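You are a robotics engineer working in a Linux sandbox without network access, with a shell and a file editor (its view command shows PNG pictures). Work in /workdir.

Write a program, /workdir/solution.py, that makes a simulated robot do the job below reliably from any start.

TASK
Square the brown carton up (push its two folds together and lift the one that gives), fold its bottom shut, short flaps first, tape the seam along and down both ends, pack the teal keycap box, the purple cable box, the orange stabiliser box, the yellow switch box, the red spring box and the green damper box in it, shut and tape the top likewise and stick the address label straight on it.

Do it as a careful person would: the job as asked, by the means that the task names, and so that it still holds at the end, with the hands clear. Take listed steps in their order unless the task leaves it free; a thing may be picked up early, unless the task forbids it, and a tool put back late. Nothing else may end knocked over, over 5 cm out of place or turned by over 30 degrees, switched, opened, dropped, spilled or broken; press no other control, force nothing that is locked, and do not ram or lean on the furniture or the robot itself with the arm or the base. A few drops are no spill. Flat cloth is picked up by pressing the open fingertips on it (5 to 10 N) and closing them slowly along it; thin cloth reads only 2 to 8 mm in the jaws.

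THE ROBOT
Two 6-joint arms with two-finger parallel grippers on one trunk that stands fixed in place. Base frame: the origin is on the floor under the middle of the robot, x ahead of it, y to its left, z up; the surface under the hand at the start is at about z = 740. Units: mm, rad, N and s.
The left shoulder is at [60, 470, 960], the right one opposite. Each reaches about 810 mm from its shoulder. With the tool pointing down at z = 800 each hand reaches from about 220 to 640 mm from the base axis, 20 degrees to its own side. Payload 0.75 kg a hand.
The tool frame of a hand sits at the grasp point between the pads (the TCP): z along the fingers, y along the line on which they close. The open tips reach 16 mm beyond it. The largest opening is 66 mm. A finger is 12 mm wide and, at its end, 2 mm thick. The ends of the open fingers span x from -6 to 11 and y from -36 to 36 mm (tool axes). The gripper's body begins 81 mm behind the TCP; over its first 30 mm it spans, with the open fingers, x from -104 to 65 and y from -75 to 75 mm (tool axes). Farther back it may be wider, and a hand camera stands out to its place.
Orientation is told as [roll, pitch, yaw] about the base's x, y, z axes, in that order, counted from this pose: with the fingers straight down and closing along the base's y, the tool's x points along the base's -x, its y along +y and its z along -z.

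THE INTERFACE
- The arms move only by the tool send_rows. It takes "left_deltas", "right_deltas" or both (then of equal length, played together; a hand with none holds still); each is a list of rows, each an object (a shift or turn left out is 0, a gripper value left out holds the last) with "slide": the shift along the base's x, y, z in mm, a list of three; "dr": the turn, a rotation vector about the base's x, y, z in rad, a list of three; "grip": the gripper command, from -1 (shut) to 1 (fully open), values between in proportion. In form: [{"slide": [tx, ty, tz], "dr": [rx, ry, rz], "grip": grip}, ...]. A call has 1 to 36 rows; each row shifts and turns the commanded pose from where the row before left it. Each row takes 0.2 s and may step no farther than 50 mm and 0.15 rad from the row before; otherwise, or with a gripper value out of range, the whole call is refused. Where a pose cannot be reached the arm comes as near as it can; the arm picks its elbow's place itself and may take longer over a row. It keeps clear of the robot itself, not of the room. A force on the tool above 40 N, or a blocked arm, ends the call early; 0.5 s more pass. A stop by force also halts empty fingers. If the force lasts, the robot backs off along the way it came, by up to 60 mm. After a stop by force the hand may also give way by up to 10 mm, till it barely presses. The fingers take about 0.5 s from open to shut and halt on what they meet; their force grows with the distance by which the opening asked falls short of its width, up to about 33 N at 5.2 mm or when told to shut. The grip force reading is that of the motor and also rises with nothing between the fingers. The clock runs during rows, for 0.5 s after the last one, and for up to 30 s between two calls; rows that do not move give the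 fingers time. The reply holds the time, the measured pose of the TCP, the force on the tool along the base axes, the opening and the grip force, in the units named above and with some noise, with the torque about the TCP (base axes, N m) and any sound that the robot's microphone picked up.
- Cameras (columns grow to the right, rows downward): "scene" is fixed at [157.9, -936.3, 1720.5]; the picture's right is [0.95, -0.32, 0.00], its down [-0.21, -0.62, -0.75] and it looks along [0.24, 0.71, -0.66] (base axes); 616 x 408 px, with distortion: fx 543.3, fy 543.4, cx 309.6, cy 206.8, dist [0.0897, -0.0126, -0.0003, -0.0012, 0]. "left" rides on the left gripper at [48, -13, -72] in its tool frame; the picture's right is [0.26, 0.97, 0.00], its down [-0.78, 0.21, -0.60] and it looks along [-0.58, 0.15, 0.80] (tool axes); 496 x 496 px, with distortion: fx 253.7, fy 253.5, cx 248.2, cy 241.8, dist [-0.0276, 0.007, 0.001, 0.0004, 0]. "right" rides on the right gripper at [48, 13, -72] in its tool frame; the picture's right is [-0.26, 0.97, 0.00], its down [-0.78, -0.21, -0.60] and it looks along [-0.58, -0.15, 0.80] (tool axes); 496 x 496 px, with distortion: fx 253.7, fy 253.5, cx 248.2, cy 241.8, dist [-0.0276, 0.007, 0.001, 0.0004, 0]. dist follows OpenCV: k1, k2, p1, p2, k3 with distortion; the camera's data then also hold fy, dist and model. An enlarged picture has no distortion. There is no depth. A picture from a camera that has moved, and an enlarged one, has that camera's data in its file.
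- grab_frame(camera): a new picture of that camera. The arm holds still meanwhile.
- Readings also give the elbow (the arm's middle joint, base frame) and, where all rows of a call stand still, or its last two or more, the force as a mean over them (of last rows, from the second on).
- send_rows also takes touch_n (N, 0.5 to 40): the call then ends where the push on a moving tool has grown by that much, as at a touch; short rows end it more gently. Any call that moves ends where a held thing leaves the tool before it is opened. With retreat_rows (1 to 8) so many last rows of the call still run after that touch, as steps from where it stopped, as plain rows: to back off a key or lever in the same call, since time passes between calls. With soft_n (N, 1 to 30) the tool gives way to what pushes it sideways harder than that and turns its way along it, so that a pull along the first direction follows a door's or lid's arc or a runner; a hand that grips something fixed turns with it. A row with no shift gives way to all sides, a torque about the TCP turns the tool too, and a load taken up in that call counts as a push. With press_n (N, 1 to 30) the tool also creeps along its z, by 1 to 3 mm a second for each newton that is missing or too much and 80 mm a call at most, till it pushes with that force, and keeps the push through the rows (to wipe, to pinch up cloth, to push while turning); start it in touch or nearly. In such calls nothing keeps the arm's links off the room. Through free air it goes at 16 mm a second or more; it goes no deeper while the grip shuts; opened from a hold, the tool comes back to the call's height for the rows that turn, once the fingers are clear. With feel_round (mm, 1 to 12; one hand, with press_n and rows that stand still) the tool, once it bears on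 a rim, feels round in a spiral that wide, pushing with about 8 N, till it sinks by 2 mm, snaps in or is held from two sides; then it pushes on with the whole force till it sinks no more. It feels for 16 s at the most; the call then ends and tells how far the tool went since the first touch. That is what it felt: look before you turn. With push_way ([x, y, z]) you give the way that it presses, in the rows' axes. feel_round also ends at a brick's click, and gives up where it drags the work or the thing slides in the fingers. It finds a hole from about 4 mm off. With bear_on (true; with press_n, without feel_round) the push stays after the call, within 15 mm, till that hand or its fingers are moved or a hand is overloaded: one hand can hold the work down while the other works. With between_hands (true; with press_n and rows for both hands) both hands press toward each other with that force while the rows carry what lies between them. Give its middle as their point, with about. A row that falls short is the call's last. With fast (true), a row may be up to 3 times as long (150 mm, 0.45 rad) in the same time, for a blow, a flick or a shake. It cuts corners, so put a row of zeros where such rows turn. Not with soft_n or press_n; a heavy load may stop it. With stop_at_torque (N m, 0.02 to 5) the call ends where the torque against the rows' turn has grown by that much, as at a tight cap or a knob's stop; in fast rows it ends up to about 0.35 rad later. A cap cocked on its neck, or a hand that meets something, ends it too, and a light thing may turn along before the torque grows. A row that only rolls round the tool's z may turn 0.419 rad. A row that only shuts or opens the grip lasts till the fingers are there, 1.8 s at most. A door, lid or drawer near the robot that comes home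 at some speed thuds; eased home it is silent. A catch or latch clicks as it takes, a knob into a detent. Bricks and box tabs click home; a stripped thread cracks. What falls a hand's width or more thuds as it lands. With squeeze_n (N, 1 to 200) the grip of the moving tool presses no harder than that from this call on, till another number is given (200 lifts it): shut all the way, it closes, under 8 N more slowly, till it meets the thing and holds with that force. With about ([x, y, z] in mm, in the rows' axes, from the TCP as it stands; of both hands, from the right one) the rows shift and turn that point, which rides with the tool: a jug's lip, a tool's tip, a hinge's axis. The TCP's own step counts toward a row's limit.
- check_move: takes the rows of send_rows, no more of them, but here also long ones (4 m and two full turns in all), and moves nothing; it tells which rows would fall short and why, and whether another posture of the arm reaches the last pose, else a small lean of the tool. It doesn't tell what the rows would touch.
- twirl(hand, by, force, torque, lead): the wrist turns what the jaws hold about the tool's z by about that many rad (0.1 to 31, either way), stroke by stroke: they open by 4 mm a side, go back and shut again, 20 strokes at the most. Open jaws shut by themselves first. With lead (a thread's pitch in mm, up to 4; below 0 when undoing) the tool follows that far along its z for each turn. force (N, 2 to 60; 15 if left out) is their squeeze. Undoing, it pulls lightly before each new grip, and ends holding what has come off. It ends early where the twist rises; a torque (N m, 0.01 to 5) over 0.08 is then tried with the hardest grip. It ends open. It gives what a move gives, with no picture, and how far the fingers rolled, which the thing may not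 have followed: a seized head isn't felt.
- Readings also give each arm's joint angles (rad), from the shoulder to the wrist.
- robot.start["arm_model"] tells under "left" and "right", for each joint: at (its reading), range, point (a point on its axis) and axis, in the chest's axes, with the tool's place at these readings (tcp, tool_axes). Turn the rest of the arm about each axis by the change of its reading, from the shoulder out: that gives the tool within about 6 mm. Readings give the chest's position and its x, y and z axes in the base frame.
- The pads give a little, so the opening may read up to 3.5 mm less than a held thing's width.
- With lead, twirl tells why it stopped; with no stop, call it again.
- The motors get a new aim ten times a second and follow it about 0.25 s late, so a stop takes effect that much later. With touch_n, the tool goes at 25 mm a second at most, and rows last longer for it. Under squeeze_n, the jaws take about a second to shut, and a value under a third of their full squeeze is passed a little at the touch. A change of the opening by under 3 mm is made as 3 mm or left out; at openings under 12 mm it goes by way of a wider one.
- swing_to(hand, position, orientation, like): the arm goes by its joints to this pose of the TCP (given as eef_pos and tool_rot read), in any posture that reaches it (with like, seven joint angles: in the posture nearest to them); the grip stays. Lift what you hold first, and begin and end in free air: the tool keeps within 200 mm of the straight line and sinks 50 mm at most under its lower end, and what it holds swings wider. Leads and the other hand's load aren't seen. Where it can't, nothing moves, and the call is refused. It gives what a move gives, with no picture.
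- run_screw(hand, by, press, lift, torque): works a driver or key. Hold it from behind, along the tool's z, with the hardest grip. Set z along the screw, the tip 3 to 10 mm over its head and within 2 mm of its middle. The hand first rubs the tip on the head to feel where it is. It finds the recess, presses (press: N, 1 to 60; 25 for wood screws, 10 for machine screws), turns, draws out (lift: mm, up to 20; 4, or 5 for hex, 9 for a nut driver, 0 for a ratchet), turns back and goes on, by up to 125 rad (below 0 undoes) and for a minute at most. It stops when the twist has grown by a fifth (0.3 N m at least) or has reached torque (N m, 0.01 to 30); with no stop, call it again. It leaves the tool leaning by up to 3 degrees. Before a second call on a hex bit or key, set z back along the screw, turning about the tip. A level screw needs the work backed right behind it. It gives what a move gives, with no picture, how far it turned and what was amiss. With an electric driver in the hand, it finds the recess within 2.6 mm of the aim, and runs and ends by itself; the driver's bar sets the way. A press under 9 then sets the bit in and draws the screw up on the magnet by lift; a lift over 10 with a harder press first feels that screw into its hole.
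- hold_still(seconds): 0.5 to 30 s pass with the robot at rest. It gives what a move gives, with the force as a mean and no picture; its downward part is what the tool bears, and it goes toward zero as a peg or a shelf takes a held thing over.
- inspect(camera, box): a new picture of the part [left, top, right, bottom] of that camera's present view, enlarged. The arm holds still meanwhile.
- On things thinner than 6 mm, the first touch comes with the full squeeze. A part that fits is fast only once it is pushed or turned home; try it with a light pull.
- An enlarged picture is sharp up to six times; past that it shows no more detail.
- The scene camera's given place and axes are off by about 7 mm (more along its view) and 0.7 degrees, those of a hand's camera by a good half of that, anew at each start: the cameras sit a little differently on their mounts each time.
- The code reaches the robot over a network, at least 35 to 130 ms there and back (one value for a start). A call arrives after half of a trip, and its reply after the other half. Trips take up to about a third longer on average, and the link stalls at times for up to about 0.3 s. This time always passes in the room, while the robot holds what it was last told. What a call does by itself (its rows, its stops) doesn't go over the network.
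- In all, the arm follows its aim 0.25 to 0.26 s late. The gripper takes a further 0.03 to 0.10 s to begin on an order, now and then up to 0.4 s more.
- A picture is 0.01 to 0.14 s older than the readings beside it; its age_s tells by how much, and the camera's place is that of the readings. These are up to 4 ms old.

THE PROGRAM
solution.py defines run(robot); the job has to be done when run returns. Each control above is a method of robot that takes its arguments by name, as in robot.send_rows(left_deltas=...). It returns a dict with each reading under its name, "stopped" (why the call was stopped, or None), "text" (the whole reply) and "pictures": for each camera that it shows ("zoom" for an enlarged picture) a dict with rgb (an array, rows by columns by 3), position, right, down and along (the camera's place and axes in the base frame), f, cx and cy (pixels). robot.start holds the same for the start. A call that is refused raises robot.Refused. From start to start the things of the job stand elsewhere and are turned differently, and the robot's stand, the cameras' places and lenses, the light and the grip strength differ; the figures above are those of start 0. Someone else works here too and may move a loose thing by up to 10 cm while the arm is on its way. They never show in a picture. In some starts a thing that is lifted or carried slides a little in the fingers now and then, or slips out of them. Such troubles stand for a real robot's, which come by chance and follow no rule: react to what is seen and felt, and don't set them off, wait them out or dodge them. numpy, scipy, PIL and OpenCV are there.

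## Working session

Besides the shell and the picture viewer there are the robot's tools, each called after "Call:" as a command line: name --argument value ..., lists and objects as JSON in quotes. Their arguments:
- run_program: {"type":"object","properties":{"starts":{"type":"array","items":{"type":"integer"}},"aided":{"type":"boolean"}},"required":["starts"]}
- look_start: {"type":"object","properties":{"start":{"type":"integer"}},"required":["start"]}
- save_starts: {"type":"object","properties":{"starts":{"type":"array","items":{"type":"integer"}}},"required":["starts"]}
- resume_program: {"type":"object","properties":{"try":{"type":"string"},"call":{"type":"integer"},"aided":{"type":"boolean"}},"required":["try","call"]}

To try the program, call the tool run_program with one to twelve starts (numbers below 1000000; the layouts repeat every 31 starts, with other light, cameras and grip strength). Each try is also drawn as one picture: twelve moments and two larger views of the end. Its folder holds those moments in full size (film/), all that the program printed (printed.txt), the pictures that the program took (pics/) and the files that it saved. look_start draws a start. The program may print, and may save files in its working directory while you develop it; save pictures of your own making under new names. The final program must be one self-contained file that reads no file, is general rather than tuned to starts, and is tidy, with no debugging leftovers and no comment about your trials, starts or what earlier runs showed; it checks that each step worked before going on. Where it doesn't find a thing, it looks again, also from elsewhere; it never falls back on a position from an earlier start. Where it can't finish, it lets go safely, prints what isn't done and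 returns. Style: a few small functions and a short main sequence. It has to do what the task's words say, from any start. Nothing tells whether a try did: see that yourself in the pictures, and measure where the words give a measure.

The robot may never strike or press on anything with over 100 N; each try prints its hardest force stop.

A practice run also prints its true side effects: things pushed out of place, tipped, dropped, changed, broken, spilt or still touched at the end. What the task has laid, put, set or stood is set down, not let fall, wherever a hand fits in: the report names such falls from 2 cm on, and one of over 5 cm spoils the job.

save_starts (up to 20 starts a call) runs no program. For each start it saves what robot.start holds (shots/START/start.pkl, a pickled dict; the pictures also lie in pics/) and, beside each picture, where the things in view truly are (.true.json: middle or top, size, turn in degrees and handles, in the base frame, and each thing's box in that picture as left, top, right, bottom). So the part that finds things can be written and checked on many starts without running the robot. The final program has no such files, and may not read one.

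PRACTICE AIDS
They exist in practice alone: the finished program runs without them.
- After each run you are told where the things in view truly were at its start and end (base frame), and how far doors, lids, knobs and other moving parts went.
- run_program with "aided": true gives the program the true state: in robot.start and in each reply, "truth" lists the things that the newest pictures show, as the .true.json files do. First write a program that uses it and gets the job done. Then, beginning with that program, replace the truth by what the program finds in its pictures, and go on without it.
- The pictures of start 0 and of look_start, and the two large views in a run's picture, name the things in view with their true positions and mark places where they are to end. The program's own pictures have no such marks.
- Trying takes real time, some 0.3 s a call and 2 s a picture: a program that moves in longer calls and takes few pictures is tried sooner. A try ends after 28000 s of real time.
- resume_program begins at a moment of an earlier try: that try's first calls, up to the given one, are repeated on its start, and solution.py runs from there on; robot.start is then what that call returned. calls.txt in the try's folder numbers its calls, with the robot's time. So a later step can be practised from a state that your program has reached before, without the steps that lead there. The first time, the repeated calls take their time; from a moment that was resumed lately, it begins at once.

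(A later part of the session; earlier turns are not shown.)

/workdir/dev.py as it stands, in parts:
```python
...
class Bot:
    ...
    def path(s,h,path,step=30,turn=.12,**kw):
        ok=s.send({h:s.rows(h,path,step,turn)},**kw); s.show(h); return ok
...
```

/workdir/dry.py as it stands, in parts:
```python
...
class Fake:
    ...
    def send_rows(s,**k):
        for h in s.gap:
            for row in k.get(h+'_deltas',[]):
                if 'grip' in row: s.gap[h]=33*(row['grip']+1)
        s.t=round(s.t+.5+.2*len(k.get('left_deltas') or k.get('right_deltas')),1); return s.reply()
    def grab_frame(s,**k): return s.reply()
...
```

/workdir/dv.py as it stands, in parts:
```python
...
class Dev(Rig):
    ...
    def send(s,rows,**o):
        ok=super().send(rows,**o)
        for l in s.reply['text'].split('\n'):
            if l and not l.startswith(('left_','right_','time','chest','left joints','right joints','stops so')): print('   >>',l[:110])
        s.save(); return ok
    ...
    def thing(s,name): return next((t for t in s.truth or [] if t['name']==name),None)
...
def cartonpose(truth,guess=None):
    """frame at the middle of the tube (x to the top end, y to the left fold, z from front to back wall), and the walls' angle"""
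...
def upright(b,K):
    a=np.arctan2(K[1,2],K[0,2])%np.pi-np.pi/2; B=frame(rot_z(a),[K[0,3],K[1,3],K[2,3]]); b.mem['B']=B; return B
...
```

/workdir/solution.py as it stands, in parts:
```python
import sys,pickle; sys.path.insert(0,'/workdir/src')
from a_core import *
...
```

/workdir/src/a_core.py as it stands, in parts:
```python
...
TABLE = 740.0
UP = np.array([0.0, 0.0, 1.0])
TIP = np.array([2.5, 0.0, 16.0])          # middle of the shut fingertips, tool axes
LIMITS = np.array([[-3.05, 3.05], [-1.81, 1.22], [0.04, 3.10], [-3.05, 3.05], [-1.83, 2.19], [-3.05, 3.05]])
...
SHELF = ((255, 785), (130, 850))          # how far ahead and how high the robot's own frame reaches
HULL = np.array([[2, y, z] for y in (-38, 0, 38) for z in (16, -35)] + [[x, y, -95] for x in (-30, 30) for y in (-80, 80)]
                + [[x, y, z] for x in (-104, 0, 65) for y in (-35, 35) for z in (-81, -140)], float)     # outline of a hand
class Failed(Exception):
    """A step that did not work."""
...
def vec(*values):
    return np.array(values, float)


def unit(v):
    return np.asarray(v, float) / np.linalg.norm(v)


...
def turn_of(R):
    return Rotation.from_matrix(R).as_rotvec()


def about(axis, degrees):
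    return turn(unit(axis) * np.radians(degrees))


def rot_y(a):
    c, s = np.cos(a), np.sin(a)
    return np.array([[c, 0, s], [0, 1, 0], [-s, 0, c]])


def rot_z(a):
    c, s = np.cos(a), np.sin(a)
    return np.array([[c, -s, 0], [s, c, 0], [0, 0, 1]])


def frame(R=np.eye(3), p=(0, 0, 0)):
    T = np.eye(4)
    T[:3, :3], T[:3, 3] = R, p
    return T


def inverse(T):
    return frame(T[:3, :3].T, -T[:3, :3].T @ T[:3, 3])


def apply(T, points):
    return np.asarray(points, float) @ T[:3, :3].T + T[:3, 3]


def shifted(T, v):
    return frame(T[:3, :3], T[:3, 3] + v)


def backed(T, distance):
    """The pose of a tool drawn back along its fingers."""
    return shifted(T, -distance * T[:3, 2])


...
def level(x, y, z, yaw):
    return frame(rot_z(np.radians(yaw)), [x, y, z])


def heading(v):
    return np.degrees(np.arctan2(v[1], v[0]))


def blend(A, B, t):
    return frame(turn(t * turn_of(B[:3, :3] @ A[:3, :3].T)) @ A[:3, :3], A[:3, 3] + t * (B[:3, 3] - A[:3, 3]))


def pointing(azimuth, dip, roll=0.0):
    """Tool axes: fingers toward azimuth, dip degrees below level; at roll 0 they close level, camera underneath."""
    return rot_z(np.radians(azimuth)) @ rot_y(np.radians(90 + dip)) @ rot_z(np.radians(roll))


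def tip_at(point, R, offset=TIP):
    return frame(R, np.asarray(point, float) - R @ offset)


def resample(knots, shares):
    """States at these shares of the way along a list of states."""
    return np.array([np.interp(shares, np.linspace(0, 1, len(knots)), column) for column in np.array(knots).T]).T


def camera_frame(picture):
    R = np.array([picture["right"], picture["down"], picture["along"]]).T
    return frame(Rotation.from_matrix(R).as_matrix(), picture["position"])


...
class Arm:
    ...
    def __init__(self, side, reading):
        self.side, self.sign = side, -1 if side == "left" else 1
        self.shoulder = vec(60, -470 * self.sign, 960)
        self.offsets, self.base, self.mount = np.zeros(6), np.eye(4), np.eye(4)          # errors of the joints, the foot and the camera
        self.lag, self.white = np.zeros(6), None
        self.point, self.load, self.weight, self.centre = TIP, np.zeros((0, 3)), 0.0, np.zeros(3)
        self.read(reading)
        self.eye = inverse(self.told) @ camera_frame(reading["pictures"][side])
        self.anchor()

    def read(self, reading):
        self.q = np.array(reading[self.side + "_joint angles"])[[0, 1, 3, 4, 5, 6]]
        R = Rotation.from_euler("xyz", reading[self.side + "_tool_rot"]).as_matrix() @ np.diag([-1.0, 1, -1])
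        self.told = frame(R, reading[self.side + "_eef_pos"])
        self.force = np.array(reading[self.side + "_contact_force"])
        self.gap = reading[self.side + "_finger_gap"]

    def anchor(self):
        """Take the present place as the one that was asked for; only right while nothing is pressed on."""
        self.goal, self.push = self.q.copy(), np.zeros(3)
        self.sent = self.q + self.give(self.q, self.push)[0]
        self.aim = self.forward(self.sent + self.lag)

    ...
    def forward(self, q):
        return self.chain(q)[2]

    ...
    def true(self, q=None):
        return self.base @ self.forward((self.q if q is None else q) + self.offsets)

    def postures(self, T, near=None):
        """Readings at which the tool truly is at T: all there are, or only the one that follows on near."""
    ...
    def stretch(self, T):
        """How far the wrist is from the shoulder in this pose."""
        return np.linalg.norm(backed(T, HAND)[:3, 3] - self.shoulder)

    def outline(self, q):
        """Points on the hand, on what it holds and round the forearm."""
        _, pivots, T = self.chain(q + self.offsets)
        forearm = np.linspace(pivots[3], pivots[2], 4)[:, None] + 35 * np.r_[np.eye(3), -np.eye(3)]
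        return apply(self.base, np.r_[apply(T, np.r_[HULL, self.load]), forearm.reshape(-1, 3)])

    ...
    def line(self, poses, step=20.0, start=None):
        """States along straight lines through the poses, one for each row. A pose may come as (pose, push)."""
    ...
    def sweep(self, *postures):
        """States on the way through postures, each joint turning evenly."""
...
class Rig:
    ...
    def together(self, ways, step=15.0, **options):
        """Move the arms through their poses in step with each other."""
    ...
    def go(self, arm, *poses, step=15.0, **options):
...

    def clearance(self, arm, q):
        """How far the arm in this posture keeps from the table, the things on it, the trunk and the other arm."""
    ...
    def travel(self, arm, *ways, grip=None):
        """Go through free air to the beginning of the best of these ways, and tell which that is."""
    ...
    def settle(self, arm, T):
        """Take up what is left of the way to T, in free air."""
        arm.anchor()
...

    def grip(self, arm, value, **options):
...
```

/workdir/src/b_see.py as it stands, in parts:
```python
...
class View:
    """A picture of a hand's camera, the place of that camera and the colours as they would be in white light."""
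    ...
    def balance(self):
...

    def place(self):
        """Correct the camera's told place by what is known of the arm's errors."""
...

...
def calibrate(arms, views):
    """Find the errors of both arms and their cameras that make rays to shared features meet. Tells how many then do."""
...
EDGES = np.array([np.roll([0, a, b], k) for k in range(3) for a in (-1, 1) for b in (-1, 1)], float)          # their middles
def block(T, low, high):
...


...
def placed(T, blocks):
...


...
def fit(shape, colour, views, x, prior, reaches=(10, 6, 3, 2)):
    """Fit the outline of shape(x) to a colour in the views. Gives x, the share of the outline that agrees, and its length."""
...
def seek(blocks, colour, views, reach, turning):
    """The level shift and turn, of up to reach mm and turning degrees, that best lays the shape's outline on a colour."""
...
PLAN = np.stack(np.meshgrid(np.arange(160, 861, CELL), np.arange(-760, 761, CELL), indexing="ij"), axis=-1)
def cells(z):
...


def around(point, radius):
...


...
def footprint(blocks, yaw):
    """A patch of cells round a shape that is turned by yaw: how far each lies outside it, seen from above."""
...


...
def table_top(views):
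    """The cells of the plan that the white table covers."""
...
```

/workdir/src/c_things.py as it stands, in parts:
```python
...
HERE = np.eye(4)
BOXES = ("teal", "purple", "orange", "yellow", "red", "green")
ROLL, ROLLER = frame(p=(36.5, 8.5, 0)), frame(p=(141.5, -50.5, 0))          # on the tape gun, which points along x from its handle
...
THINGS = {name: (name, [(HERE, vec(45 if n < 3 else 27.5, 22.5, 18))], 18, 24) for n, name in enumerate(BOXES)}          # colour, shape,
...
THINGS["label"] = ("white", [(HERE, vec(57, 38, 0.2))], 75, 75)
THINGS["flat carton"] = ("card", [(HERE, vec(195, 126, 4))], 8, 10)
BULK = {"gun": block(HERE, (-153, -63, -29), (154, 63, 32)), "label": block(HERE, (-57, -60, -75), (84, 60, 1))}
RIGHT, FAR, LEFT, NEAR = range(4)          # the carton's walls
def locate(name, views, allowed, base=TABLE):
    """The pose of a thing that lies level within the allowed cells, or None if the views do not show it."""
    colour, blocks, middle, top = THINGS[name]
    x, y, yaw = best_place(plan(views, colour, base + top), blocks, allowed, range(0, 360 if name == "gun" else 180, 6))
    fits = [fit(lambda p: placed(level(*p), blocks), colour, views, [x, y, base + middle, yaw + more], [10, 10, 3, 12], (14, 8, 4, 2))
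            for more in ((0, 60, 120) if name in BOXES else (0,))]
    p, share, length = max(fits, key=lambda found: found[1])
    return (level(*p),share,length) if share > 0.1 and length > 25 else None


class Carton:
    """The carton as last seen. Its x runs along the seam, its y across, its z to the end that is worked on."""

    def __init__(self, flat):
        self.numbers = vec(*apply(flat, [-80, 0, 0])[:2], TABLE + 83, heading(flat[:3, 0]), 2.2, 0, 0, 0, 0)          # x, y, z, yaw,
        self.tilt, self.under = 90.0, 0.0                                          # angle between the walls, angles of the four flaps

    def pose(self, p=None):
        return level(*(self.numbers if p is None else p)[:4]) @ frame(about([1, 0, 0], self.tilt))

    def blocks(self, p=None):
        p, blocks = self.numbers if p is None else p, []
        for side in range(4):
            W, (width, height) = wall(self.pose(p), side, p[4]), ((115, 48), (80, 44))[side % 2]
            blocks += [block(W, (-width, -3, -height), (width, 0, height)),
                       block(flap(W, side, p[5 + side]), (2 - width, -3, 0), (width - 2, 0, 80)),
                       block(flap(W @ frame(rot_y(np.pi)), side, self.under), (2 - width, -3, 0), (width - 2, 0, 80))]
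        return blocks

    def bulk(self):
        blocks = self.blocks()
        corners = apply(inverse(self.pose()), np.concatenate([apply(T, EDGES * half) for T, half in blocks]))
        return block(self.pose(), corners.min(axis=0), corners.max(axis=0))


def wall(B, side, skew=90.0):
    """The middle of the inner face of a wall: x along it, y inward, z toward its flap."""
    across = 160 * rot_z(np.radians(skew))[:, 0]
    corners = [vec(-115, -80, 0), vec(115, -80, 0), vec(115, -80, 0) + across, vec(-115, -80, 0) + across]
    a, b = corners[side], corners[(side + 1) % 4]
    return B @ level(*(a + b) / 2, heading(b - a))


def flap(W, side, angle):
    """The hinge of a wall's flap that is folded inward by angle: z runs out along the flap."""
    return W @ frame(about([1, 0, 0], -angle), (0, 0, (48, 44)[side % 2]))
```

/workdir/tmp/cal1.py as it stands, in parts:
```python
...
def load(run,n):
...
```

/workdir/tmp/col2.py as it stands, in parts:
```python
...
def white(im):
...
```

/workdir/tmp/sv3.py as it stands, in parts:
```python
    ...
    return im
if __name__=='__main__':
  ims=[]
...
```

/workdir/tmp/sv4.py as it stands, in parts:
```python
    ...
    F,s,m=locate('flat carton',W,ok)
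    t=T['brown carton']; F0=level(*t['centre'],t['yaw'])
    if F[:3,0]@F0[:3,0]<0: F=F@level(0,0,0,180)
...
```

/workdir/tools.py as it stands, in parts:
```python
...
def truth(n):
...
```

View /workdir/tmp/m.png

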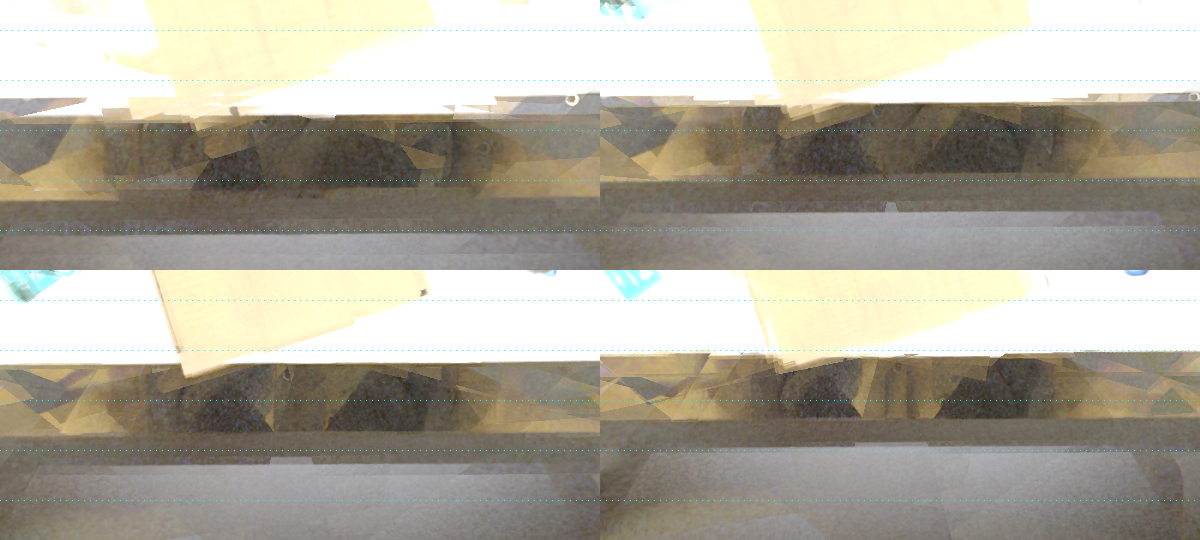

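```bash
cd /workdir; cat runs/010_start0/solution.py | head -30; cut -c1-120 runs/010_start0/printed.txt | head -20; python3 - <<'E'
s=open('/workdir/src/c_things.py').read()
s=s.replace('''    return (level(*p),share,length) if share > 0.1 and length > 25 else None''','''    return level(*p) if share > 0.45 and length > 25 else None''')
a=s.index('class Carton:'); b=s.index('def wall(')
s=s[:a]+'''class Carton:
    """The carton as last seen. Its x runs along the seam, its y across, its z to the end that is worked on."""

    def __init__(self, flat):
        self.place = vec(*apply(flat, [-80, 0, 0])[:2], TABLE + 83, heading(flat[:3, 0]))
        self.tilt, self.skew, self.flaps, self.under = 90.0, 2.2, np.zeros(4), 0.0          # skew: the angle between the walls

    def pose(self):
        return level(*self.place) @ frame(about([1, 0, 0], self.tilt))

    def blocks(self):
        blocks = []
        for side in range(4):
            W, (width, height) = wall(self.pose(), side, self.skew), ((115, 48), (80, 44))[side % 2]
            blocks += [block(W, (-width, -3, -height), (width, 0, height)),
                       block(flap(W, side, self.flaps[side]), (2 - width, -3, 0), (width - 2, 0, 80)),
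                       block(flap(W @ frame(rot_y(np.pi)), side, self.under), (2 - width, -3, 0), (width - 2, 0, 80))]
        return blocks

    def bulk(self):
        points = apply(inverse(self.pose()), np.concatenate([apply(T, EDGES * half) for T, half in self.blocks()]))
        return block(self.pose(), points.min(axis=0), points.max(axis=0))

    def shape(self, x):
        self.place, self.skew, self.flaps = x[:4], x[4], x[5:]
        return self.blocks()

    def match(self, views, skew=0.01, flaps=0.01):
        """Fit it to the views, with the walls and flaps this many degrees free. Tells the share of its outline that agrees."""
        prior = np.r_[20, 20, 1.5, 10, skew, flaps * np.ones(4)]
        x, share, length = fit(self.shape, "card", views, np.r_[self.place, self.skew, self.flaps], prior, (20, 12, 7, 4, 2))
        self.shape(x)
        return share * (length > 40)


'''+s[b:]
open('/workdir/src/c_things.py','w').write(s)
E
cat > src/d_ways.py <<'E'
from c_things import *


# ---------------------------------------------------------------- ways for the hands: lists of poses, some with a push

LEANS = sorted(((pitch, side) for pitch in range(-36, 37, 12) for side in (0, 8, -8, 16, -16, 24, -24)), key=lambda lean: lean[0] ** 2 + 2 * lean[1] ** 2)
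SLOTS = {"teal": (63, 28, 0, 0, 30), "purple": (63, -28, 0, 0, 30), "orange": (-14, 0, 0, 90, 0),          # x, y, height and yaw in the
         "yellow": (58, 28, 36, 0, 14), "red": (58, -28, 36, 0, 14), "green": (0, 0, 36, 90, 0)}          # carton; grasp off the middle
GUN_GRASP = frame(pointing(0, 41, 180), (-45, -17, -1))


def looks(arm, point, distance):
    """Poses from which the hand's camera sees a point, a little above the middle of its picture."""
    bearing = heading(point - arm.shoulder)
    return [frame(R @ about([1, 0, 0], -12), point - distance * R[:, 2]) @ inverse(arm.eye)
            for steep, swing in ((52, 0), (52, -25), (65, 0), (52, 25), (40, 0), (80, 0))
            for R in (pointing(bearing + swing * arm.sign, steep, roll) for roll in (-90, 90))]


def box_grasps(pitch, side, off=0):
    """Tool poses on a box, from either end, the camera toward its longer part."""
    return [level(0, 0, 0, yaw) @ frame(about([1, 0, 0], side) @ pointing(0, 90 - pitch, 180), (-off, 0, 13)) for yaw in (0, 180)]


def dragging(arm, start, end):
    """Press on the flat carton and slide it from one pose of its middle to another."""
    spot = blend(start, end, 0.5)[:3, :3].T @ [0, -105 * arm.sign, 0] + 3 * UP
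    R = pointing(heading(apply(start, spot) - arm.shoulder), 60, 180)
    tips = [tip_at(apply(blend(start, end, t), spot), R) for t in np.linspace(0, 1, 6)]
    return [shifted(tips[0], 50 * UP), shifted(tips[0], 8 * UP), *[(T, -9 * UP) for T in tips], tips[-1], shifted(tips[-1], 50 * UP)]


def at_fold(F, dip, slide=0, push=0, lift=0):
    """The left fingertips against the fold that stays on the table. F lies under the middle of the lowest wall."""
    return F @ tip_at((slide - 117, 0, 1 + lift), pointing(0, dip, -90)), F[:3, :3] @ [push, 0, -4 * (push > 0)]


def cradling(F, skew, dip, slide=0, push=0, lift=0, down=0):
    """The right hand, 50 mm open, round the fold that rises, pushing toward the other fold."""
    t, d = np.radians([skew, dip])
    fold = vec(115 + 160 * np.cos(t), 0, 3 + 160 * np.sin(t))
    upper = fold + [slide + 3 - 50 * (np.sin(d) + np.cos(d) / np.tan(max(t, d))), 0, 3]
    T = backed(tip_at(upper, pointing(180, dip, 90), TIP + [0, 25, 0]), max(0, 2 + 50 * np.cos(d) - upper[2]) / np.sin(d))
    return F @ shifted(T, lift * UP), F[:3, :3] @ (push * unit(vec(-115, 0, 3) - fold) - down * UP)


def pinching(arm, B):
    """Fingers round the flap of the left wall, leaning toward the hand's own end of it."""
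    return B @ frame(pointing(90 + 90 * arm.sign, 50, 180), (35 * arm.sign, 81.5, 113))


def on_flap(B, side, angle, point, R, push=0):
    """The fingertips at a point of a flap (along it, inward, out from its hinge), turned by R in the axes of its wall."""
    W = wall(B, side)
    hinge = flap(W, side, angle)
    return tip_at(apply(hinge, point), W[:3, :3] @ R), push * hinge[:3, 1]


def tucking(arm, B, aside):
    """Fold the short flap at the hand's own end deep into the carton, so that it springs back to level only."""
    side, angles = FAR if arm.sign > 0 else NEAR, [0, 45, 90, 152]

    def at(angle, off=8, push=1.0):
        radius, along, dip = (np.interp(angle, angles, values) for values in ([62, 55, 44, 34], [aside, aside, 0, 0], [58, 62, 76, 82]))
        return on_flap(B, side, angle, (along * arm.sign, -off, radius), pointing(90, dip, 125 * arm.sign), push * 270 / radius)

    way = [at(0, 35, 0), at(0, 12, 0), *[at(angle) for angle in (15, 30, 45, 60, 75, 90, 110, 130)], at(152, 8, 1.25)]
    return [shifted(way[0][0], 50 * UP)] + way, [at(angle, 12, 0) for angle in (125, 100, 75)] + [shifted(at(75)[0], 80 * UP)]


def holding_down(B):
    """Fold the far flap with the side of the right fingers and press it on the boxes under it; as many poses as in tucking."""
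    def at(angle, off=8, push=0, down=0):
        radius, along, dip = (np.interp(angle, [0, 45, 98], values) for values in ([62, 55, 50], [0, -10, -30], [58, 62, 74]))
        T, force = on_flap(B, FAR, angle, (along, -off, radius), pointing(0, dip, 180), push)
        return T, force - down * UP

    way = [at(0, 35), at(0, 12), *[at(angle, 8, 4.5) for angle in (15, 30, 45, 60, 75, 90)], *[at(98, 3, 0, 16)] * 3]
    return [shifted(way[0][0], 50 * UP)] + way


def spreading(arm, B):
    """Bend the long flap on the hand's own side outward."""
    def at(angle, inward=4, radius=55, push=0):
        R = pointing(90, np.interp(-angle, [0, 90], [55, 75]), 90 * arm.sign)
        return on_flap(B, RIGHT if arm.sign > 0 else LEFT, angle, (0, inward, radius), R, push)

    way = [at(0, 35, 120), at(0, 35), at(0, 8), *[at(angle, push=-4.5) for angle in range(-20, -101, -20)]]
    return way, [at(-75, 8), at(-55, 15), shifted(at(-55, 15)[0], 70 * UP)]


def closing(arm, B, start, hold=6):
    """Fold the long flap on the hand's own side from its angle start down on the short ones."""
    def at(angle, off=7, push=0):
        R = pointing(90, np.interp(angle, [-30, 30, 90], [18, 25, 30]))
        return on_flap(B, RIGHT if arm.sign > 0 else LEFT, angle, (0, -off, 58), R, push)

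    first = at(start, 25)[0]
    way = [backed(first, 45), first, *[at(angle, 7, 4.5) for angle in np.linspace(start + 8, 78, 8)], at(90, 5, hold)]
    return way, [at(65, 12), at(40, 25), backed(at(40, 25)[0], 50)]


def clamping(arm, B, dip, off=0, push=0, half_turns=0.0, height=0):
    """Open fingers against the long wall on the hand's own side, as the carton is turned over about them."""
    turned = B @ frame(p=height * UP) @ frame(rot_y(np.pi * half_turns))
    return turned @ tip_at((0, -arm.sign * (83 + off), 0), pointing(90 * arm.sign, dip, 180)), arm.sign * push * B[:3, 1]


def rolling(B, x, z, lean):
    """The pose of the tape gun with its roller at this place over the seam and its handle leaning toward the near end."""
    return B @ frame(rot_z(-np.pi / 2) @ about([1, 0, 0], lean) @ rot_y(np.pi / 2), (x, 0, z)) @ inverse(ROLLER)
E
cat > src/e_job.py <<'E'
from d_ways import *


# ---------------------------------------------------------------- the job

LOOKOUTS = np.radians([[33, 12, 75, 21, 104, 90], [31, 6, 81, 48, 75, 61], [51, -2, 89, 3, 67, 118], [68, 1, 113, -19, 61, 71],
                       [22, 3, 76, -7, 96, -40], [-9, -21, 104, 0, 98, -29], [-23, -36, 137, 70, 75, 21]])
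REST = np.radians([10, -30, 105, 0, 75, 0])
PACKING = (368, 38, TABLE + 50, -15)          # where the open carton is within reach for packing and for taping


class Watcher(Rig):
    """The robot and what it knows of the things before it."""

    def __init__(self, robot):
        super().__init__(robot)
        self.at, self.table, self.carton = {}, None, None

    def view(self, arm):
        return View(self.robot.grab_frame(camera=arm.side)["pictures"][arm.side], arm)

    def look(self, arm, point, distance=390):
        poses = [T for T in looks(arm, point, distance) if any(self.clearance(arm, q) > 30 for q in arm.postures(T))]
        if not poses:
            raise Failed(f"the {arm.side} hand finds no place to look from")
        self.travel(arm, *[[T] for T in poses], grip=1)
        return self.view(arm)

    def rest(self, arm):
        self.travel(arm, [arm.true(REST)])

    def note(self, name, pose):
        self.at[name] = pose
        self.obstacles[name] = placed(pose, [BULK.get(name, THINGS[name][1][0])])[0]
        return pose

    def survey(self):
        """Look the table over from many sides, which also shows how the arms err, and find every thing."""
        views = []
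        for q in LOOKOUTS:
            self.play({arm: arm.sweep(q) for arm in self.arms}, free=True)
            views += [self.view(arm) for arm in self.arms]
        if calibrate(self.arms, views) < 200:
            raise Failed("the pictures share too little to tell where the hands are")
        for arm in self.arms:
            arm.white = np.median([view.white / view.white[1] for view in views if view.arm is arm], axis=0)
        for view in views:
            view.balance()
        self.table = table_top(views)
        for name in THINGS:
            self.search(name, views)
        del self.obstacles["flat carton"]
        cartons = [Carton(self.at["flat carton"] @ level(0, 0, 0, yaw)) for yaw in (0, 180)]
        self.carton = max(cartons, key=lambda carton: carton.match(views))

    def search(self, name, views=(), base=TABLE):
        """Find a thing anywhere on the table, looking from more and more places."""
        views, anywhere = list(views), np.maximum.accumulate(self.table) & (PLAN[..., 0] < 770)
        for x, y in ((480, 330), (480, -330), (450, 60), (450, -60), (330, 420), (620, 380), (400, -480), (600, 120), (0, 0)):
            pose = locate(name, views, anywhere, base) if views else None
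            if pose is not None:
                return self.note(name, pose)
            if x:
                views.append(self.look(self.arms[y < 0], vec(x, y, TABLE), 380))
        raise Failed(f"found no {name} thing")

    def recheck(self, arm, name):
        """Look at a thing from where the hand is. False if it has been moved, so that the hand has to come anew."""
        before, view = self.at[name], self.view(arm)
        base = before[2, 3] - THINGS[name][2]
        pose = locate(name, [view], around(before[:3, 3], 130), base)
        if pose is None:
            self.search(name, [self.look(arm, before[:3, 3], 320)], base)
            return False
        pose = self.note(name, pose @ level(0, 0, 0, 180 * (pose[:3, 0] @ before[:3, 0] < 0 and name != "gun")))
        return np.linalg.norm(pose[:3, 3] - before[:3, 3]) < 15 and pose[:3, 0] @ before[:3, 0] > 0.985

    def see_carton(self, *arms, skew=0.01, flaps=0.01):
        """Look at the carton with these hands, and give its pose."""
        carton = self.carton
        self.obstacles["carton"] = carton.bulk()
        for distance in (390, 470, 330):
            before = np.r_[carton.place, carton.skew, carton.flaps]
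            views = [self.look(arm, carton.bulk()[0][:3, 3], distance) for arm in arms]
            share = carton.match(views, skew, flaps)
            if share < 0.55:
                T = seek(carton.shape(before), "card", views, 120, 35) @ level(*before[:4])
                carton.place = vec(*T[:3, 3], heading(T[:3, 0]))
                share = carton.match(views, skew, flaps)
            if share > 0.45:
                self.obstacles["carton"] = carton.bulk()
                return carton.pose()
            carton.shape(before)
        raise Failed("the carton is not as it should be")

    def begin(self, ways, grip=-1):
        """Bring each hand to the beginning of its way."""
        for arm, way in ways.items():
            self.travel(arm, way, grip=grip)

    def wait(self, seconds):
        self.robot.hold_still(seconds=seconds)


class Mover(Watcher):
    """Takes boxes and puts them down."""

    def clear_of(self, T, name, more=()):
        """How far the open hand at T keeps from everything but the named thing."""
        return distance([bulk for other, bulk in self.obstacles.items() if other != name] + list(more), apply(T, HULL)).min()

    def grasps(self, arm, name, box, leans=LEANS, off=0, more=()):
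        """The most upright lean in which the arm can take a box, and the tool's poses on the box for it."""
        for lean in leans:
            holds = [H for H in box_grasps(*lean, off) if max(arm.stretch(box @ H), arm.stretch(backed(box @ H, 60))) < 590
                     and arm.postures(box @ H) and self.clear_of(box @ H, name, more) > 2]
            if holds:
                return lean, holds
        return None, []

    def take(self, arm, name, leans=LEANS, off=0):
        """Pick a box up, and give the tool's pose on it."""
        for _ in range(6):
            lean, holds = self.grasps(arm, name, self.at[name], leans, off)
            if not holds:
                return None
            number = self.travel(arm, *[[backed(self.at[name] @ H, 60), self.at[name] @ H] for H in holds], grip=1)
            if not self.recheck(arm, name):
                continue
            T = self.at[name] @ holds[number]
            self.settle(arm, backed(T, 45))
            self.go(arm, T, step=12)
            if self.grip(arm, -1) > 30:
                self.play({arm: arm.line([backed(T, 70)], 15)}, free=True)
            if arm.gap > 30:
                hold = box_grasps(lean[0], 0, off)[0]
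                arm.load = apply(inverse(hold), EDGES * self.obstacles.pop(name)[1])
                return hold
            self.grip(arm, 1)
            self.go(arm, backed(T, 70), free=True)
        raise Failed(f"could not take the {name} box")

    def put(self, arm, name, ways, hold):
        """Carry a box along the best of these ways of its own and set it down at the end. False if it slipped out."""
        ways = [[box @ hold for box in way] for way in ways]
        way = ways[self.travel(arm, *ways)]
        try:
            self.go(arm, *way[1:-1], free=True)
            self.go(arm, (way[-1], -2.5 * UP), step=8)
        except Failed:
            if arm.gap > 30:
                raise
        held, arm.load = arm.gap > 30, np.zeros((0, 3))
        self.grip(arm, 0.6)
        if held:
            self.go(arm, backed(way[-1], 45), way[0], free=True)
            self.note(name, way[-1] @ inverse(hold))
        return held

    def carry(self, arm, name, spots):
        """Move a box to the first of the spots that its hand can reach."""
        for _ in range(4):
            hold = self.take(arm, name)
            if hold is None:
                raise Failed(f"the {name} box is out of reach")
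            ways = next(filter(None, ([[shifted(box, 75 * UP), shifted(box, 20 * UP), box] for box in (spot, spot @ level(0, 0, 0, 180))
                                       if arm.stretch(shifted(box @ hold, 75 * UP)) < 590 and arm.postures(box @ hold)
                                       and self.clear_of(box @ hold, name) > 5] for spot in spots())), None)
            if ways is None:
                raise Failed(f"there is no room for the {name} box")
            if self.put(arm, name, ways, hold):
                return
            self.search(name)
        raise Failed(f"the {name} box keeps slipping")

    def free_spots(self, name, room, standing):
        """Places on the table, outside the room that the work needs, from which the left hand can take a box upright."""
        half, others = THINGS[name][1][0][1], [bulk for other, bulk in self.obstacles.items() if other != name]
        gaps = distance([(T, size + 999 * UP) for T, size in others + room], cells(TABLE).reshape(-1, 3)).reshape(self.table.shape)
        found = []
        for yaw in (90, 0, 45, 135):
            needed = footprint([(HERE, half), (HERE, vec(12, 36, 1))], yaw) < 8
            fits = cv2.erode(((gaps > 0) & self.table).astype(np.uint8), needed.astype(np.uint8), borderValue=0)[::2, ::2]
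            found += [(x - 2 * y + 15 * (yaw != 90), level(x, y, TABLE + 18, yaw)) for x, y in PLAN[::2, ::2][fits > 0] if x > 285]
        for _, spot in sorted(found, key=lambda option: option[0]):
            if self.grasps(self.left, name, spot, LEANS[:1], SLOTS[name][4], standing)[1]:
                yield spot


class Job(Mover):
    """The steps of the task."""

    def plan_work(self):
        """Choose where the carton is to lie and stand, clear of the tape gun."""
        edge = apply(self.at["gun"], ROLL[:3, 3])[1] + 54
        fold = max(edge + 50, -250)
        self.flat, self.slide = level(400, fold + 195, TABLE + 8, -90), max(65, fold + 215)
        self.standing = level(385, max(15, edge + 138), TABLE + 129, -90)
        self.taping = level(385 - 0.6 * max(0, edge + 147), max(-20, edge + 127), TABLE + 129, -22)
        self.obstacles["carton"] = self.carton.bulk()

    def middle(self):
        """The middle of the flat carton."""
        return level(*self.carton.place) @ frame(p=(80, 0, -75))

    def clear_room(self):
        """Set aside the boxes that lie where the carton and the hands need room, or where the left hand cannot get at them."""
        room = [(blend(self.middle(), self.flat, t), vec(205, 136, 50)) for t in np.linspace(0, 1, 6)]
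        room += [block(self.flat, (-260, -60, -50), (0, 60, 50)), block(self.flat, (self.slide - 330, -110, -50), (0, 110, 50))]
        standing = [block(level(*PACKING), (-125, -155, -50), (125, 155, 130))]
        for name in sorted(BOXES, key=lambda name: -self.at[name][1, 3]):
            if not self.grasps(self.left, name, self.at[name])[1]:
                spot = apply(self.middle(), np.clip(apply(inverse(self.middle()), [380, 30, 0]), [-140, -70, 22], [140, 70, 22]))
                self.carry(self.right, name, lambda: [level(*spot, yaw) for yaw in (45, 20, 70, 0, 90, 135)])
                self.rest(self.right)
            corners = apply(self.at[name], EDGES * THINGS[name][1][0][1])
            if distance(room, corners).min() < 0 or not self.grasps(self.left, name, self.at[name], more=standing)[1]:
                self.carry(self.left, name, lambda: self.free_spots(name, room + standing, standing))

    def lay_ready(self):
        """Slide the flat carton to where it is to be squared up."""
        for _ in range(9):
            self.see_carton(*self.arms)
            start = self.middle()
            turning = heading(start[:3, :3].T @ self.flat[:3, 0])
            if abs(turning) < 5 and np.linalg.norm(start[:2, 3] - self.flat[:2, 3]) < 14:
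                return
            end = level(*self.flat[:2, 3], start[2, 3], self.carton.place[3] + np.clip(turning, -40, 40))
            ways = {arm: dragging(arm, start, end) for arm in self.arms}
            self.begin(ways)
            self.together(ways, free=True)
            self.carton.place = vec(*apply(end, [-80, 0, 75]), heading(end[:3, 0]))
        raise Failed("the flat carton does not slide into place")

    def square_up(self):
        """Push the folds together, lift the one that gives and bend it on so far that it springs back to square."""
        left, right, slide = self.left, self.right, self.slide
        F = level(*self.carton.place[:2], TABLE, self.carton.place[3])
        steps = [(2, 0, 70, -12, 50), (2, 0, 70, -12, 0), (2, 8, 70, 0, 0), (12, 8, 68, 0, 0), (18, 14, 66, 0, 0), (32, 6, 60, 0, 0),
                 (50, 4, 52, 0.15, 0), (70, 4, 46, 0.5, 0), (92, 4, 43, 1, 0)]
        ways = {left: [at_fold(F, dip, slide * part if part > 0 else part, push, lift) for _, push, dip, part, lift in steps],
                right: [cradling(F, skew, np.interp(skew, [10, 70, 92], [70, 65, 60]), slide * part if part > 0 else -part, push, lift)
                        for skew, push, _, part, lift in steps]}
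        beyond = [cradling(F, skew, 58, slide, 2, down=down) for skew, down in ((97, 12), (110, 11), (125, 9), (135, 7))]
        self.travel(left, ways[left], grip=-1)
        self.travel(right, ways[right] + beyond, grip=0.515)
        right.point = TIP + [0, 25, 0]
        self.together(ways, 10)
        self.go(right, beyond[0], step=6)
        self.go(left, at_fold(F, 45, slide - 35, lift=30), at_fold(F, 60, slide - 200, lift=120), step=25, free=True)
        self.go(right, *beyond[1:], step=8)
        self.wait(5)
        self.go(right, *[cradling(F, skew, 58, slide, down=1) for skew in (125, 110, 95)], cradling(F, 85, 55, slide + 20, lift=45), free=True)
        right.point = TIP
        self.carton.place[:2], self.carton.skew = apply(F, [slide + 15, 0, 0])[:2], 90
        self.see_carton(*self.arms, skew=15)
        if abs(self.carton.skew - 90) > 8:
            raise Failed("the carton did not stay square")

    def pinch(self, arm, *later):
        """Take hold of the carton by the flap of its left wall, ready to bring it through the later poses."""
        T = pinching(arm, self.carton.pose())
        self.travel(arm, [backed(T, 70), T] + [pinching(arm, B) for B in later], grip=0.4)
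        self.settle(arm, backed(T, 55))
        self.go(arm, T, step=12)
        if not 0.8 < self.grip(arm, -1) < 7:
            raise Failed("the flap is not between the fingers")

    def unpinch(self, arm):
        self.grip(arm, 0.2)
        arm.anchor()
        self.go(arm, backed(arm.true(), 70), free=True)

    def swing_carton(self, arm, goal):
        """Carry the carton by its flap, just clear of the table, till it stands bottom up at goal."""
        start, poses = level(*self.carton.place), []
        for t in np.linspace(0, 1, 9):
            tilt, T = self.carton.tilt * (1 - t), blend(start, goal, t)
            T[2, 3] = TABLE + 12 + 129 * np.cos(np.radians(tilt)) + 83 * np.sin(np.radians(tilt))
            poses.append(T @ frame(about([1, 0, 0], tilt)))
        return poses + [goal]

    def stand_up(self):
        """Stand the carton bottom up and fold the short flaps in, one hand holding it while the other folds."""
        left, right, carton = self.left, self.right, self.carton
        for arm, other, goal in ((right, left, self.standing), (left, right, self.taping)):
            self.pinch(arm, *self.swing_carton(arm, goal))
            if arm is right:
                self.bring(right, goal)
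            else:
                self.unpinch(right)
            way, back = tucking(other, self.see_carton(other, skew=4), 30)
            self.begin({other: way})
            self.go(other, *way, step=12)
            self.wait(5)
            self.go(other, *back, free=True)
            carton.flaps[NEAR if other is left else FAR] = 92
        self.rest(right)
        self.bring(left, self.taping)
        self.unpinch(left)

    def bring(self, arm, goal):
        poses = [pinching(arm, B) for B in self.swing_carton(arm, goal)]
        self.go(arm, *poses[:-1])
        self.go(arm, poses[-1], step=6)
        self.carton.place, self.carton.tilt = vec(*goal[:3, 3], heading(goal[:3, 0])), 0

    def shut_bottom(self):
        B = self.see_carton(*self.arms, skew=3, flaps=vec(8, 0.01, 8, 0.01))
        ways = {arm: closing(arm, B, 0) for arm in self.arms}
        self.begin({arm: way for arm, (way, _) in ways.items()})
        self.together({arm: way for arm, (way, _) in ways.items()}, 12)
        self.wait(4)
        self.together({arm: back for arm, (_, back) in ways.items()}, free=True)
        self.carton.flaps[[RIGHT, LEFT]] = 50
        self.see_carton(*self.arms, skew=3, flaps=vec(15, 0.01, 15, 0.01))
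E
cat > harness.py <<'E'
"""development only: logging, resuming, dry runs"""
import sys,pickle,glob,os,time,traceback
sys.path.insert(0,'/workdir/src'); sys.path.insert(0,'/workdir')
import a_core,b_see,c_things,d_ways,e_job
from e_job import *
np.set_printoptions(precision=1,suppress=True,linewidth=220)
def _box(lo,hi,d=9):
    g=np.stack(np.meshgrid(*[np.linspace(a,b,max(2,int((b-a)/d)+1)) for a,b in zip(lo,hi)],indexing='ij'),-1).reshape(-1,3)
    return g[((g==lo)|(g==hi)).any(1)]
BODY=np.r_[_box((-28,-76,-110),(28,76,-81)),_box((-30,-35,-230),(30,35,-110)),_box((-104,-25,-150),(-30,25,-108)),_box((30,-25,-95),(65,25,-72))]
def fingers(gap=0):
    return np.array([[x*(6+.22*(16-z))+2.5,s*(gap/2+t*(2+.25*(16-z))),z] for z in np.linspace(16,-75,14) for x in (-1,0,1) for s in (-1,1) for t in (0,1)])
class Counted:
    def __init__(s,robot,n=0): s._r=robot; s.n=n; s.start=robot.start; s.Refused=robot.Refused; s.t=robot.start.get('time',0)
    def __getattr__(s,k):
        f=getattr(s._r,k)
        def g(**kw):
            s.n+=1; r=f(**kw); s.t=r.get('time',s.t); return r
        return g
def tname(t):
    n=t['name']
    return 'gun' if 'gun' in n else 'label' if 'label' in n else n.split()[0] if n.endswith('box') else n
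def cartontruth(truth,guess):
    """B pose, skew and flaps nearest to the guess"""
    import dv
    E=[t for t in truth if t['name'].startswith('brown carton') and 'inside' not in t['name']]
    if len(E)<3: return None
    K,th,e=dv.cartonpose(E); t=np.radians(th); K=K@frame(p=(0,80*np.cos(t),80-80*np.sin(t)))
    B=K@frame(np.array([[0,0,-1],[-1,0,0],[0,1,0.]]))
    B=max((B@frame(about(a,d)) for a,d in (([1,0,0],0),([1,0,0],180),([0,1,0],180),([0,0,1],180))),key=lambda T:np.trace(T[:3,:3].T@guess[:3,:3]))
    return B,th,' '.join(sorted(''.join(w[0] for w in t['name'].split()[2:4])+'%d'%t['now'] for t in E if t['name'].endswith('flap') and t['now']))
class Dev(Job):
    verbose=False
    def setup(s): s.truth={}; s.fresh={}; s.shots=[]
    def say(s,*a): print('%5.0f'%s.robot.t,*a,flush=True)
    def view(s,arm):
        r=s.robot.grab_frame(camera=arm.side); p=r['pictures'][arm.side]; v=View(p,arm); s.got(r)
        s.shots.append(dict(t=s.robot.t,side=arm.side,q=arm.q,pose=v.pose,white=arm.white,truth=r.get('truth'),carton=pickle.dumps(s.carton),at=dict(s.at),pic={**p,'rgb':cv2.imencode('.png',p['rgb'])[1]}))
        return v
    def got(s,r):
        for t in r.get('truth') or []: s.truth[tname(t)]=s.fresh[tname(t)]=t
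    def scene(s,point=None,r=170):
        if isinstance(s.robot._r,Fake): return
        if point is None: s.got(s.robot.grab_frame(camera='scene')); return
        p=s.cam; x=np.array([p['right'],p['down'],p['along']])@(np.array(point)-p['position']); u=x[:2]/x[2]*p['f']+[p['cx'],p['cy']]; k=r*p['f']/x[2]
        s.got(s.robot.inspect(camera='scene',box=[int(v) for v in (max(0,u[0]-1.5*k),max(0,u[1]-k),min(615,u[0]+1.5*k),min(407,u[1]+k))]))
    def peek(s,tag='',r=190):
        if isinstance(s.robot._r,Fake): return
        s.scene(s.carton.pose()[:3,3],r); c=cartontruth(s.fresh.values(),s.carton.pose())
        if c: s.say('  peek',tag,c[0][:3,3].round(),'yaw %.0f'%heading(c[0][:3,0]),'tilt %.0f'%np.degrees(np.arccos(c[0][2,2])),'skew %.0f'%c[1],c[2])
    def send(s,rows,**o):
        ok=super().send(rows,**o); s.fresh={}
        for l in s.reply['text'].split('\n'):
            if l and not l.startswith(('left_','right_','time','chest','left joints','right joints','stops so')) and l!='heard: rip' and 'rip, rip' not in l: s.say('   >>',l[:130])
        return ok
    def play(s,paths,grips=None,free=False,**o):
        want={a:a.true(p[-1][:6]) for a,p in paths.items()}; f=s.robot._r
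        if isinstance(f,Fake): f.check(s,paths,grips)
        ok=super().play(paths,grips,free,**o)
        if s.verbose:
            for a in paths: s.say('    ',a.side[0],apply(a.true(),TIP).round(),'err',(apply(a.true(),TIP)-apply(want[a],TIP)).round(),'F',a.force.round(),'gap',a.gap)
        return ok
    def note(s,name,pose):
        t=s.fresh.get(name) or (s.truth.get(name) if s.carton is None else None)
        if t and 'centre' in t:
            e=pose[:3,3]-t['centre']; a=(heading(pose[:3,0])-t['yaw']+45)%90-45
            if s.verbose or np.abs(e).max()>5 or abs(a)>3: s.say('  note',name,pose[:3,3].round(),'err',e,'%.1f'%a)
        return super().note(name,pose)
    def see_carton(s,*arms,**k):
        if isinstance(s.robot._r,Fake):
            s.obstacles['carton']=s.carton.bulk()
            for a in arms: s.look(a,s.carton.bulk()[0][:3,3])
            return s.carton.pose()
        n=len(s.shots); old=Carton.match; shares=[]
        def m(c,*a,**kw): shares.append(old(c,*a,**kw)); return shares[-1]
        Carton.match=m
        try: B=super().see_carton(*arms,**k)
        finally:
            Carton.match=old; c=s.carton; B=c.pose(); T={t['name']:t for x in s.shots[n:] for t in x['truth'] or []}; g=cartontruth(T.values(),B)
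            s.say('  carton',c.place.round(),'skew %.0f'%c.skew,c.flaps.round(),np.round(shares,2).tolist(),*(['| err',B[:3,3]-g[0][:3,3],np.degrees(turn_of(B[:3,:3]@g[0][:3,:3].T)),'skew %.0f'%g[1],g[2]] if g else []))
        return B
    def save(s,tag):
        d={k:v for k,v in s.__dict__.items() if k not in('robot','reply','shots')}; pickle.dump((d,s.robot.n),open(f'state_{tag}.pkl','wb'))
        s.say('==',tag,'done at call',s.robot.n)
class Fake:
    class Refused(Exception): pass
    def __init__(s,n):
        import tools
        s.start=tools.load(n); s.truth=tools.truth(n); s.t=0; s.gap={'left':66,'right':66}; s.n=n; s.worst={}
    def reply(s):
        r=dict(s.start); r['time']=s.t; r['text']=''; r['stopped']=None
        for a in s.job.arms:
            T=a.forward(a.goal); r[a.side+'_eef_pos']=T[:3,3]; r[a.side+'_tool_rot']=Rotation.from_matrix(T[:3,:3]@np.diag([-1,1,-1])).as_euler('xyz')
            r[a.side+'_joint angles']=np.insert(a.goal,2,0); r[a.side+'_finger_gap']=s.gap[a.side]
        return r
    def send_rows(s,**k):
        caller=[f.name for f in traceback.extract_stack()]
        for h in s.gap:
            for row in k.get(h+'_deltas',[]):
                if 'grip' in row: s.gap[h]=33*(row['grip']+1) if row['grip']>-1 else 44 if 'take' in caller else 22 if 'take_gun' in caller else 2.4 if 'pinch' in caller else 0
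        s.t+=.5+.2*len(k.get('left_deltas') or k.get('right_deltas')); r=s.reply()
        if 'feel' in caller:
            s.n+=1; r['text']='heard: rip' if s.n%6==0 else ''
        elif 'tape' in ' '.join(caller): r['text']='heard: snap rip'
        return r
    def grab_frame(s,**k): return s.reply()
    def hold_still(s,seconds): s.t+=seconds; return s.reply()
    def check(s,job,paths,grips):
        from scipy.spatial import cKDTree
        st=[f for f in traceback.extract_stack() if f.filename.endswith('e_job.py')]; where='>'.join(f'{f.name}:{f.lineno}' for f in st[-2:]); m=max(map(len,paths.values()))
        P={a:resample([np.r_[a.goal,a.push],*paths[a]],np.linspace(0,1,m//2+2))[:,:6] if a in paths else [a.goal]*(m//2+2) for a in job.arms}; w={}
        def low(k,v): w[k]=min(w.get(k,999),v)
        obs=[b for k,b in job.obstacles.items() if k!='carton']; cb=job.carton.blocks() if job.carton else None
        for i in range(m//2+2):
            pts={a:np.r_[apply(a.true(P[a][i]),np.r_[BODY,fingers(s.gap[a.side])]),a.outline(P[a][i])[len(HULL):]] for a in job.arms}
            low('hands',cKDTree(pts[job.left]).query(pts[job.right])[0].min())
            for a in paths:
                q=P[a][i]; b=pts[a][:len(BODY)]; k=a.side[0]
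                low(k+'stretch',605-a.stretch(a.true(q))); low(k+'limit',np.degrees(np.minimum(q-LIMITS[:,0],LIMITS[:,1]-q).min())+5); low(k+'table',b[:,2].min()-TABLE+10)
                low(k+'shelf',min(np.maximum(pts[a][:,0]-x,pts[a][:,2]-z).min() for x,z in SHELF)+5)
                if obs: low(k+'things',distance(obs,b).min()+5)
                if cb: low(k+'carton',distance(cb,b).min()+5)
        for a in paths: low(a.side[0]+'jump',25-np.degrees(np.abs(np.diff([a.goal]+[p[:6] for p in paths[a]],axis=0)).max()))
        bad={k:int(v) for k,v in w.items() if v<12}
        if bad: print('      !',where,bad)
def dry(n,steps):
    f=Fake(n); j=Dev(Counted(f)); j.setup(); f.job=j; T={tname(t):t for t in f.truth.values()}; c=T['brown carton']
    lab=np.array(T['label']['centre']); G=T.get('gun') or dict(centre=[495-50*(n in(3,6,18,23)),{18:-403}.get(n,-271+50*round((lab[1]+400)/50*.8)),769],yaw=10)
    F=level(*c['centre'],c['yaw'])@frame(p=(80,0,6)); edge=max(max(T[b]['centre'][1] for b in BOXES)+40,G['centre'][1]+780)
    things={b:level(*T[b]['centre'],T[b]['yaw']) for b in BOXES}; things.update(gun=level(*G['centre'],G['yaw']),label=level(*lab,T['label']['yaw']+90)); things['flat carton']=F
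    e_job.locate=lambda name,*a: j.at.get(name,things[name]); e_job.calibrate=lambda *a:999; e_job.table_top=lambda v:(PLAN[...,0]>260)&(PLAN[...,0]<660)&(PLAN[...,1]<edge)
    Carton.match=lambda c,*a,**k:.9-.1*abs(c.place[3]+90)/180; e_job.fit=lambda shape,colour,views,x,*a:(np.array(x,float),.9,99)
    v=View(f.start['pictures']['left'],j.left); v.balance=lambda:0
    def view(a): w=__import__('copy').copy(v); w.arm=a; return w
    j.view=view; j.save=lambda tag:0
    play(j,steps)
def play(j,steps):
    try:
        for k,st in enumerate(steps):
            if callable(st): st(j); continue
            getattr(j,st.rstrip('2'))(); j.save(st)
        j.say('END')
    except Exception as e:
        j.say('FAILED',repr(e),' < '.join(f'{f.name}:{f.lineno}' for f in traceback.extract_tb(e.__traceback__)[::-1][:6]))
    finally:
        if j.shots: pickle.dump(j.shots,open('shots.pkl','wb'))
def start(robot,steps,src=None,verbose=False):
    if src:
        d,n=pickle.load(open(f'/workdir/runs/{src[0]}/state_{src[1]}.pkl','rb')); j=Dev.__new__(Dev); j.__dict__.update(d); j.robot=Counted(robot,n); j.reply=robot.start; j.shots=[]
    else:
        j=Dev(Counted(robot)); j.setup(); j.cam={k:v for k,v in robot.start['pictures']['scene'].items() if k!='rgb'}
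    j.verbose=verbose; play(j,steps)
STEPS=['survey','plan_work','clear_room','lay_ready','square_up','stand_up','shut_bottom']
if __name__=='__main__':
    for n in (range(31) if sys.argv[1]=='all' else map(int,sys.argv[1].split(','))):
        print('--- start',n); dry(n,STEPS[:int(sys.argv[2])] if len(sys.argv)>2 else STEPS)
E
time python3 harness.py 0,8,18
```

```text
import sys; sys.path.insert(0,'/workdir')
from dv import *
def run(robot):
    b=Dev(robot); L,R=b.arms
    # drag the blank toward the robot's middle, away from the gun
    RL,RR=pointing(-65,70),pointing(60,70)
    b.play({L:L.swing(tip_at([476,150,800],RL)),R:R.swing(tip_at([440,-130,810],RR))},{L:-1,R:-1},free=True)
    b.play({L:L.line([tip_at([476,150,742],RL)],10),R:R.line([tip_at([440,-130,747],RR)],10)})
    b.play({L:L.line([tip_at([406,150,742],RL)],10),R:R.line([tip_at([370,-130,747],RR)],10)})
    b.play({L:L.line([tip_at([406,150,800],RL)],10),R:R.line([tip_at([370,-130,800],RR)],10)},free=True)
    for dipL,dipR,roll in ((70,70,90),(80,60,0),(50,50,0)):
        b.pic('scene'); b.state(); c=b.thing('brown carton'); C=frame(about(UP,c['yaw']+90),[*c['centre'][:2],0])
        RL,RR=C[:3,:3]@pointing(-90,dipL,roll),C[:3,:3]@pointing(90,dipR,-roll)
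        P=lambda y,z: apply(C,[0,y,z])
        b.play({L:L.swing(tip_at(P(130,790),RL)),R:R.swing(tip_at(P(-290,790),RR))},free=True)
        b.play({L:L.line([tip_at(P(130,741),RL)],10),R:R.line([tip_at(P(-290,742),RR)],10)})
        b.play({L:L.line([tip_at(P(105,741),RL)],5),R:R.line([tip_at(P(-265,742),RR)],5)})
        for f,z in ((10,760),(20,762),(28,762),(34,762)):
            b.play({L:L.line([tip_at(P(105-f,741),RL)],5),R:R.line([tip_at(P(-265+f,z),RR)],5)})
            b.around([400,0,780],170); b.state()
        b.play({L:L.line([tip_at(P(130,741),RL),tip_at(P(130,800),RL)],10),R:R.line([tip_at(P(-290,742),RR),tip_at(P(-290,800),RR)],10)},free=True)
t3.2 l tip [470. 156. 784.] err [ -6.   6. -16.] F [-6.  5.  3.] gap 0.0
t3.2 r tip [ 439. -131.  812.] err [-1. -1.  2.] F [ 7.  6. -4.] gap 0.0
t5.2 l tip [479. 146. 751.] err [ 3. -4.  9.] F [-6.  6. 10.] gap 0.0
t5.2 r tip [ 439. -130.  752.] err [-1.  0.  5.] F [-4. -4. 18.] gap 0.0
t7.4 l tip [411. 147. 754.] err [ 5. -3. 12.] F [ 7. -5. -4.] gap 0.0
t7.4 r tip [ 371. -131.  751.] err [ 1. -1.  4.] F [ 6.  6. -4.] gap 0.0
t9.2 l tip [409. 146. 810.] err [ 3. -4. 10.] F [-0.  0. -4.] gap 0.0
t9.2 r tip [ 368. -132.  800.] err [-2. -2.  0.] F [-0. -0. -5.] gap 0.0
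     bbf=0 bw=178 carton [424, 88, 742] yaw -92.0 tilt 0 fbf=0 lbf=0 lw=2 rbf=0 rw=2
   >> left hand out of reach, approached as far as the arm can: row 10 (row 10: the arm can't take that pose from this p
t11.9 l tip [532. 159. 848.] err [104. -59.  58.] F [-4.  2.  3.] gap 0.0
t11.9 r tip [ 390. -166.  790.] err [-24.  36.  -0.] F [-5. -2.  2.] gap 0.0
Traceback (most recent call last):
  File "solution.py", line 16, in run
    b.play({L:L.line([tip_at(P(130,741),RL)],10),R:R.line([tip_at(P(-290,742),RR)],10)})
              ~~~~~~^^^^^^^^^^^^^^^^^^^^^^^^^^^^
--- start 0
   48 FAILED Failed('the left arm cannot reach [392. 154. 814.]') best:249 < travel:347 < begin:99 < lay_ready:230 < play:141
--- start 8
   67 FAILED Failed('the left arm cannot reach [392. 254. 814.]') best:249 < travel:347 < begin:99 < lay_ready:230 < play:141
--- start 18
      ! carry:163>take:132 {'rlimit': 8}
      ! carry:163>take:134 {'rlimit': 8}
  105 FAILED Failed('the left arm cannot reach [384.  58. 814.]') best:249 < travel:347 < begin:99 < lay_ready:230 < play:141
real	0m3.663s
user	0m3.601s
sys	0m0.176s
```

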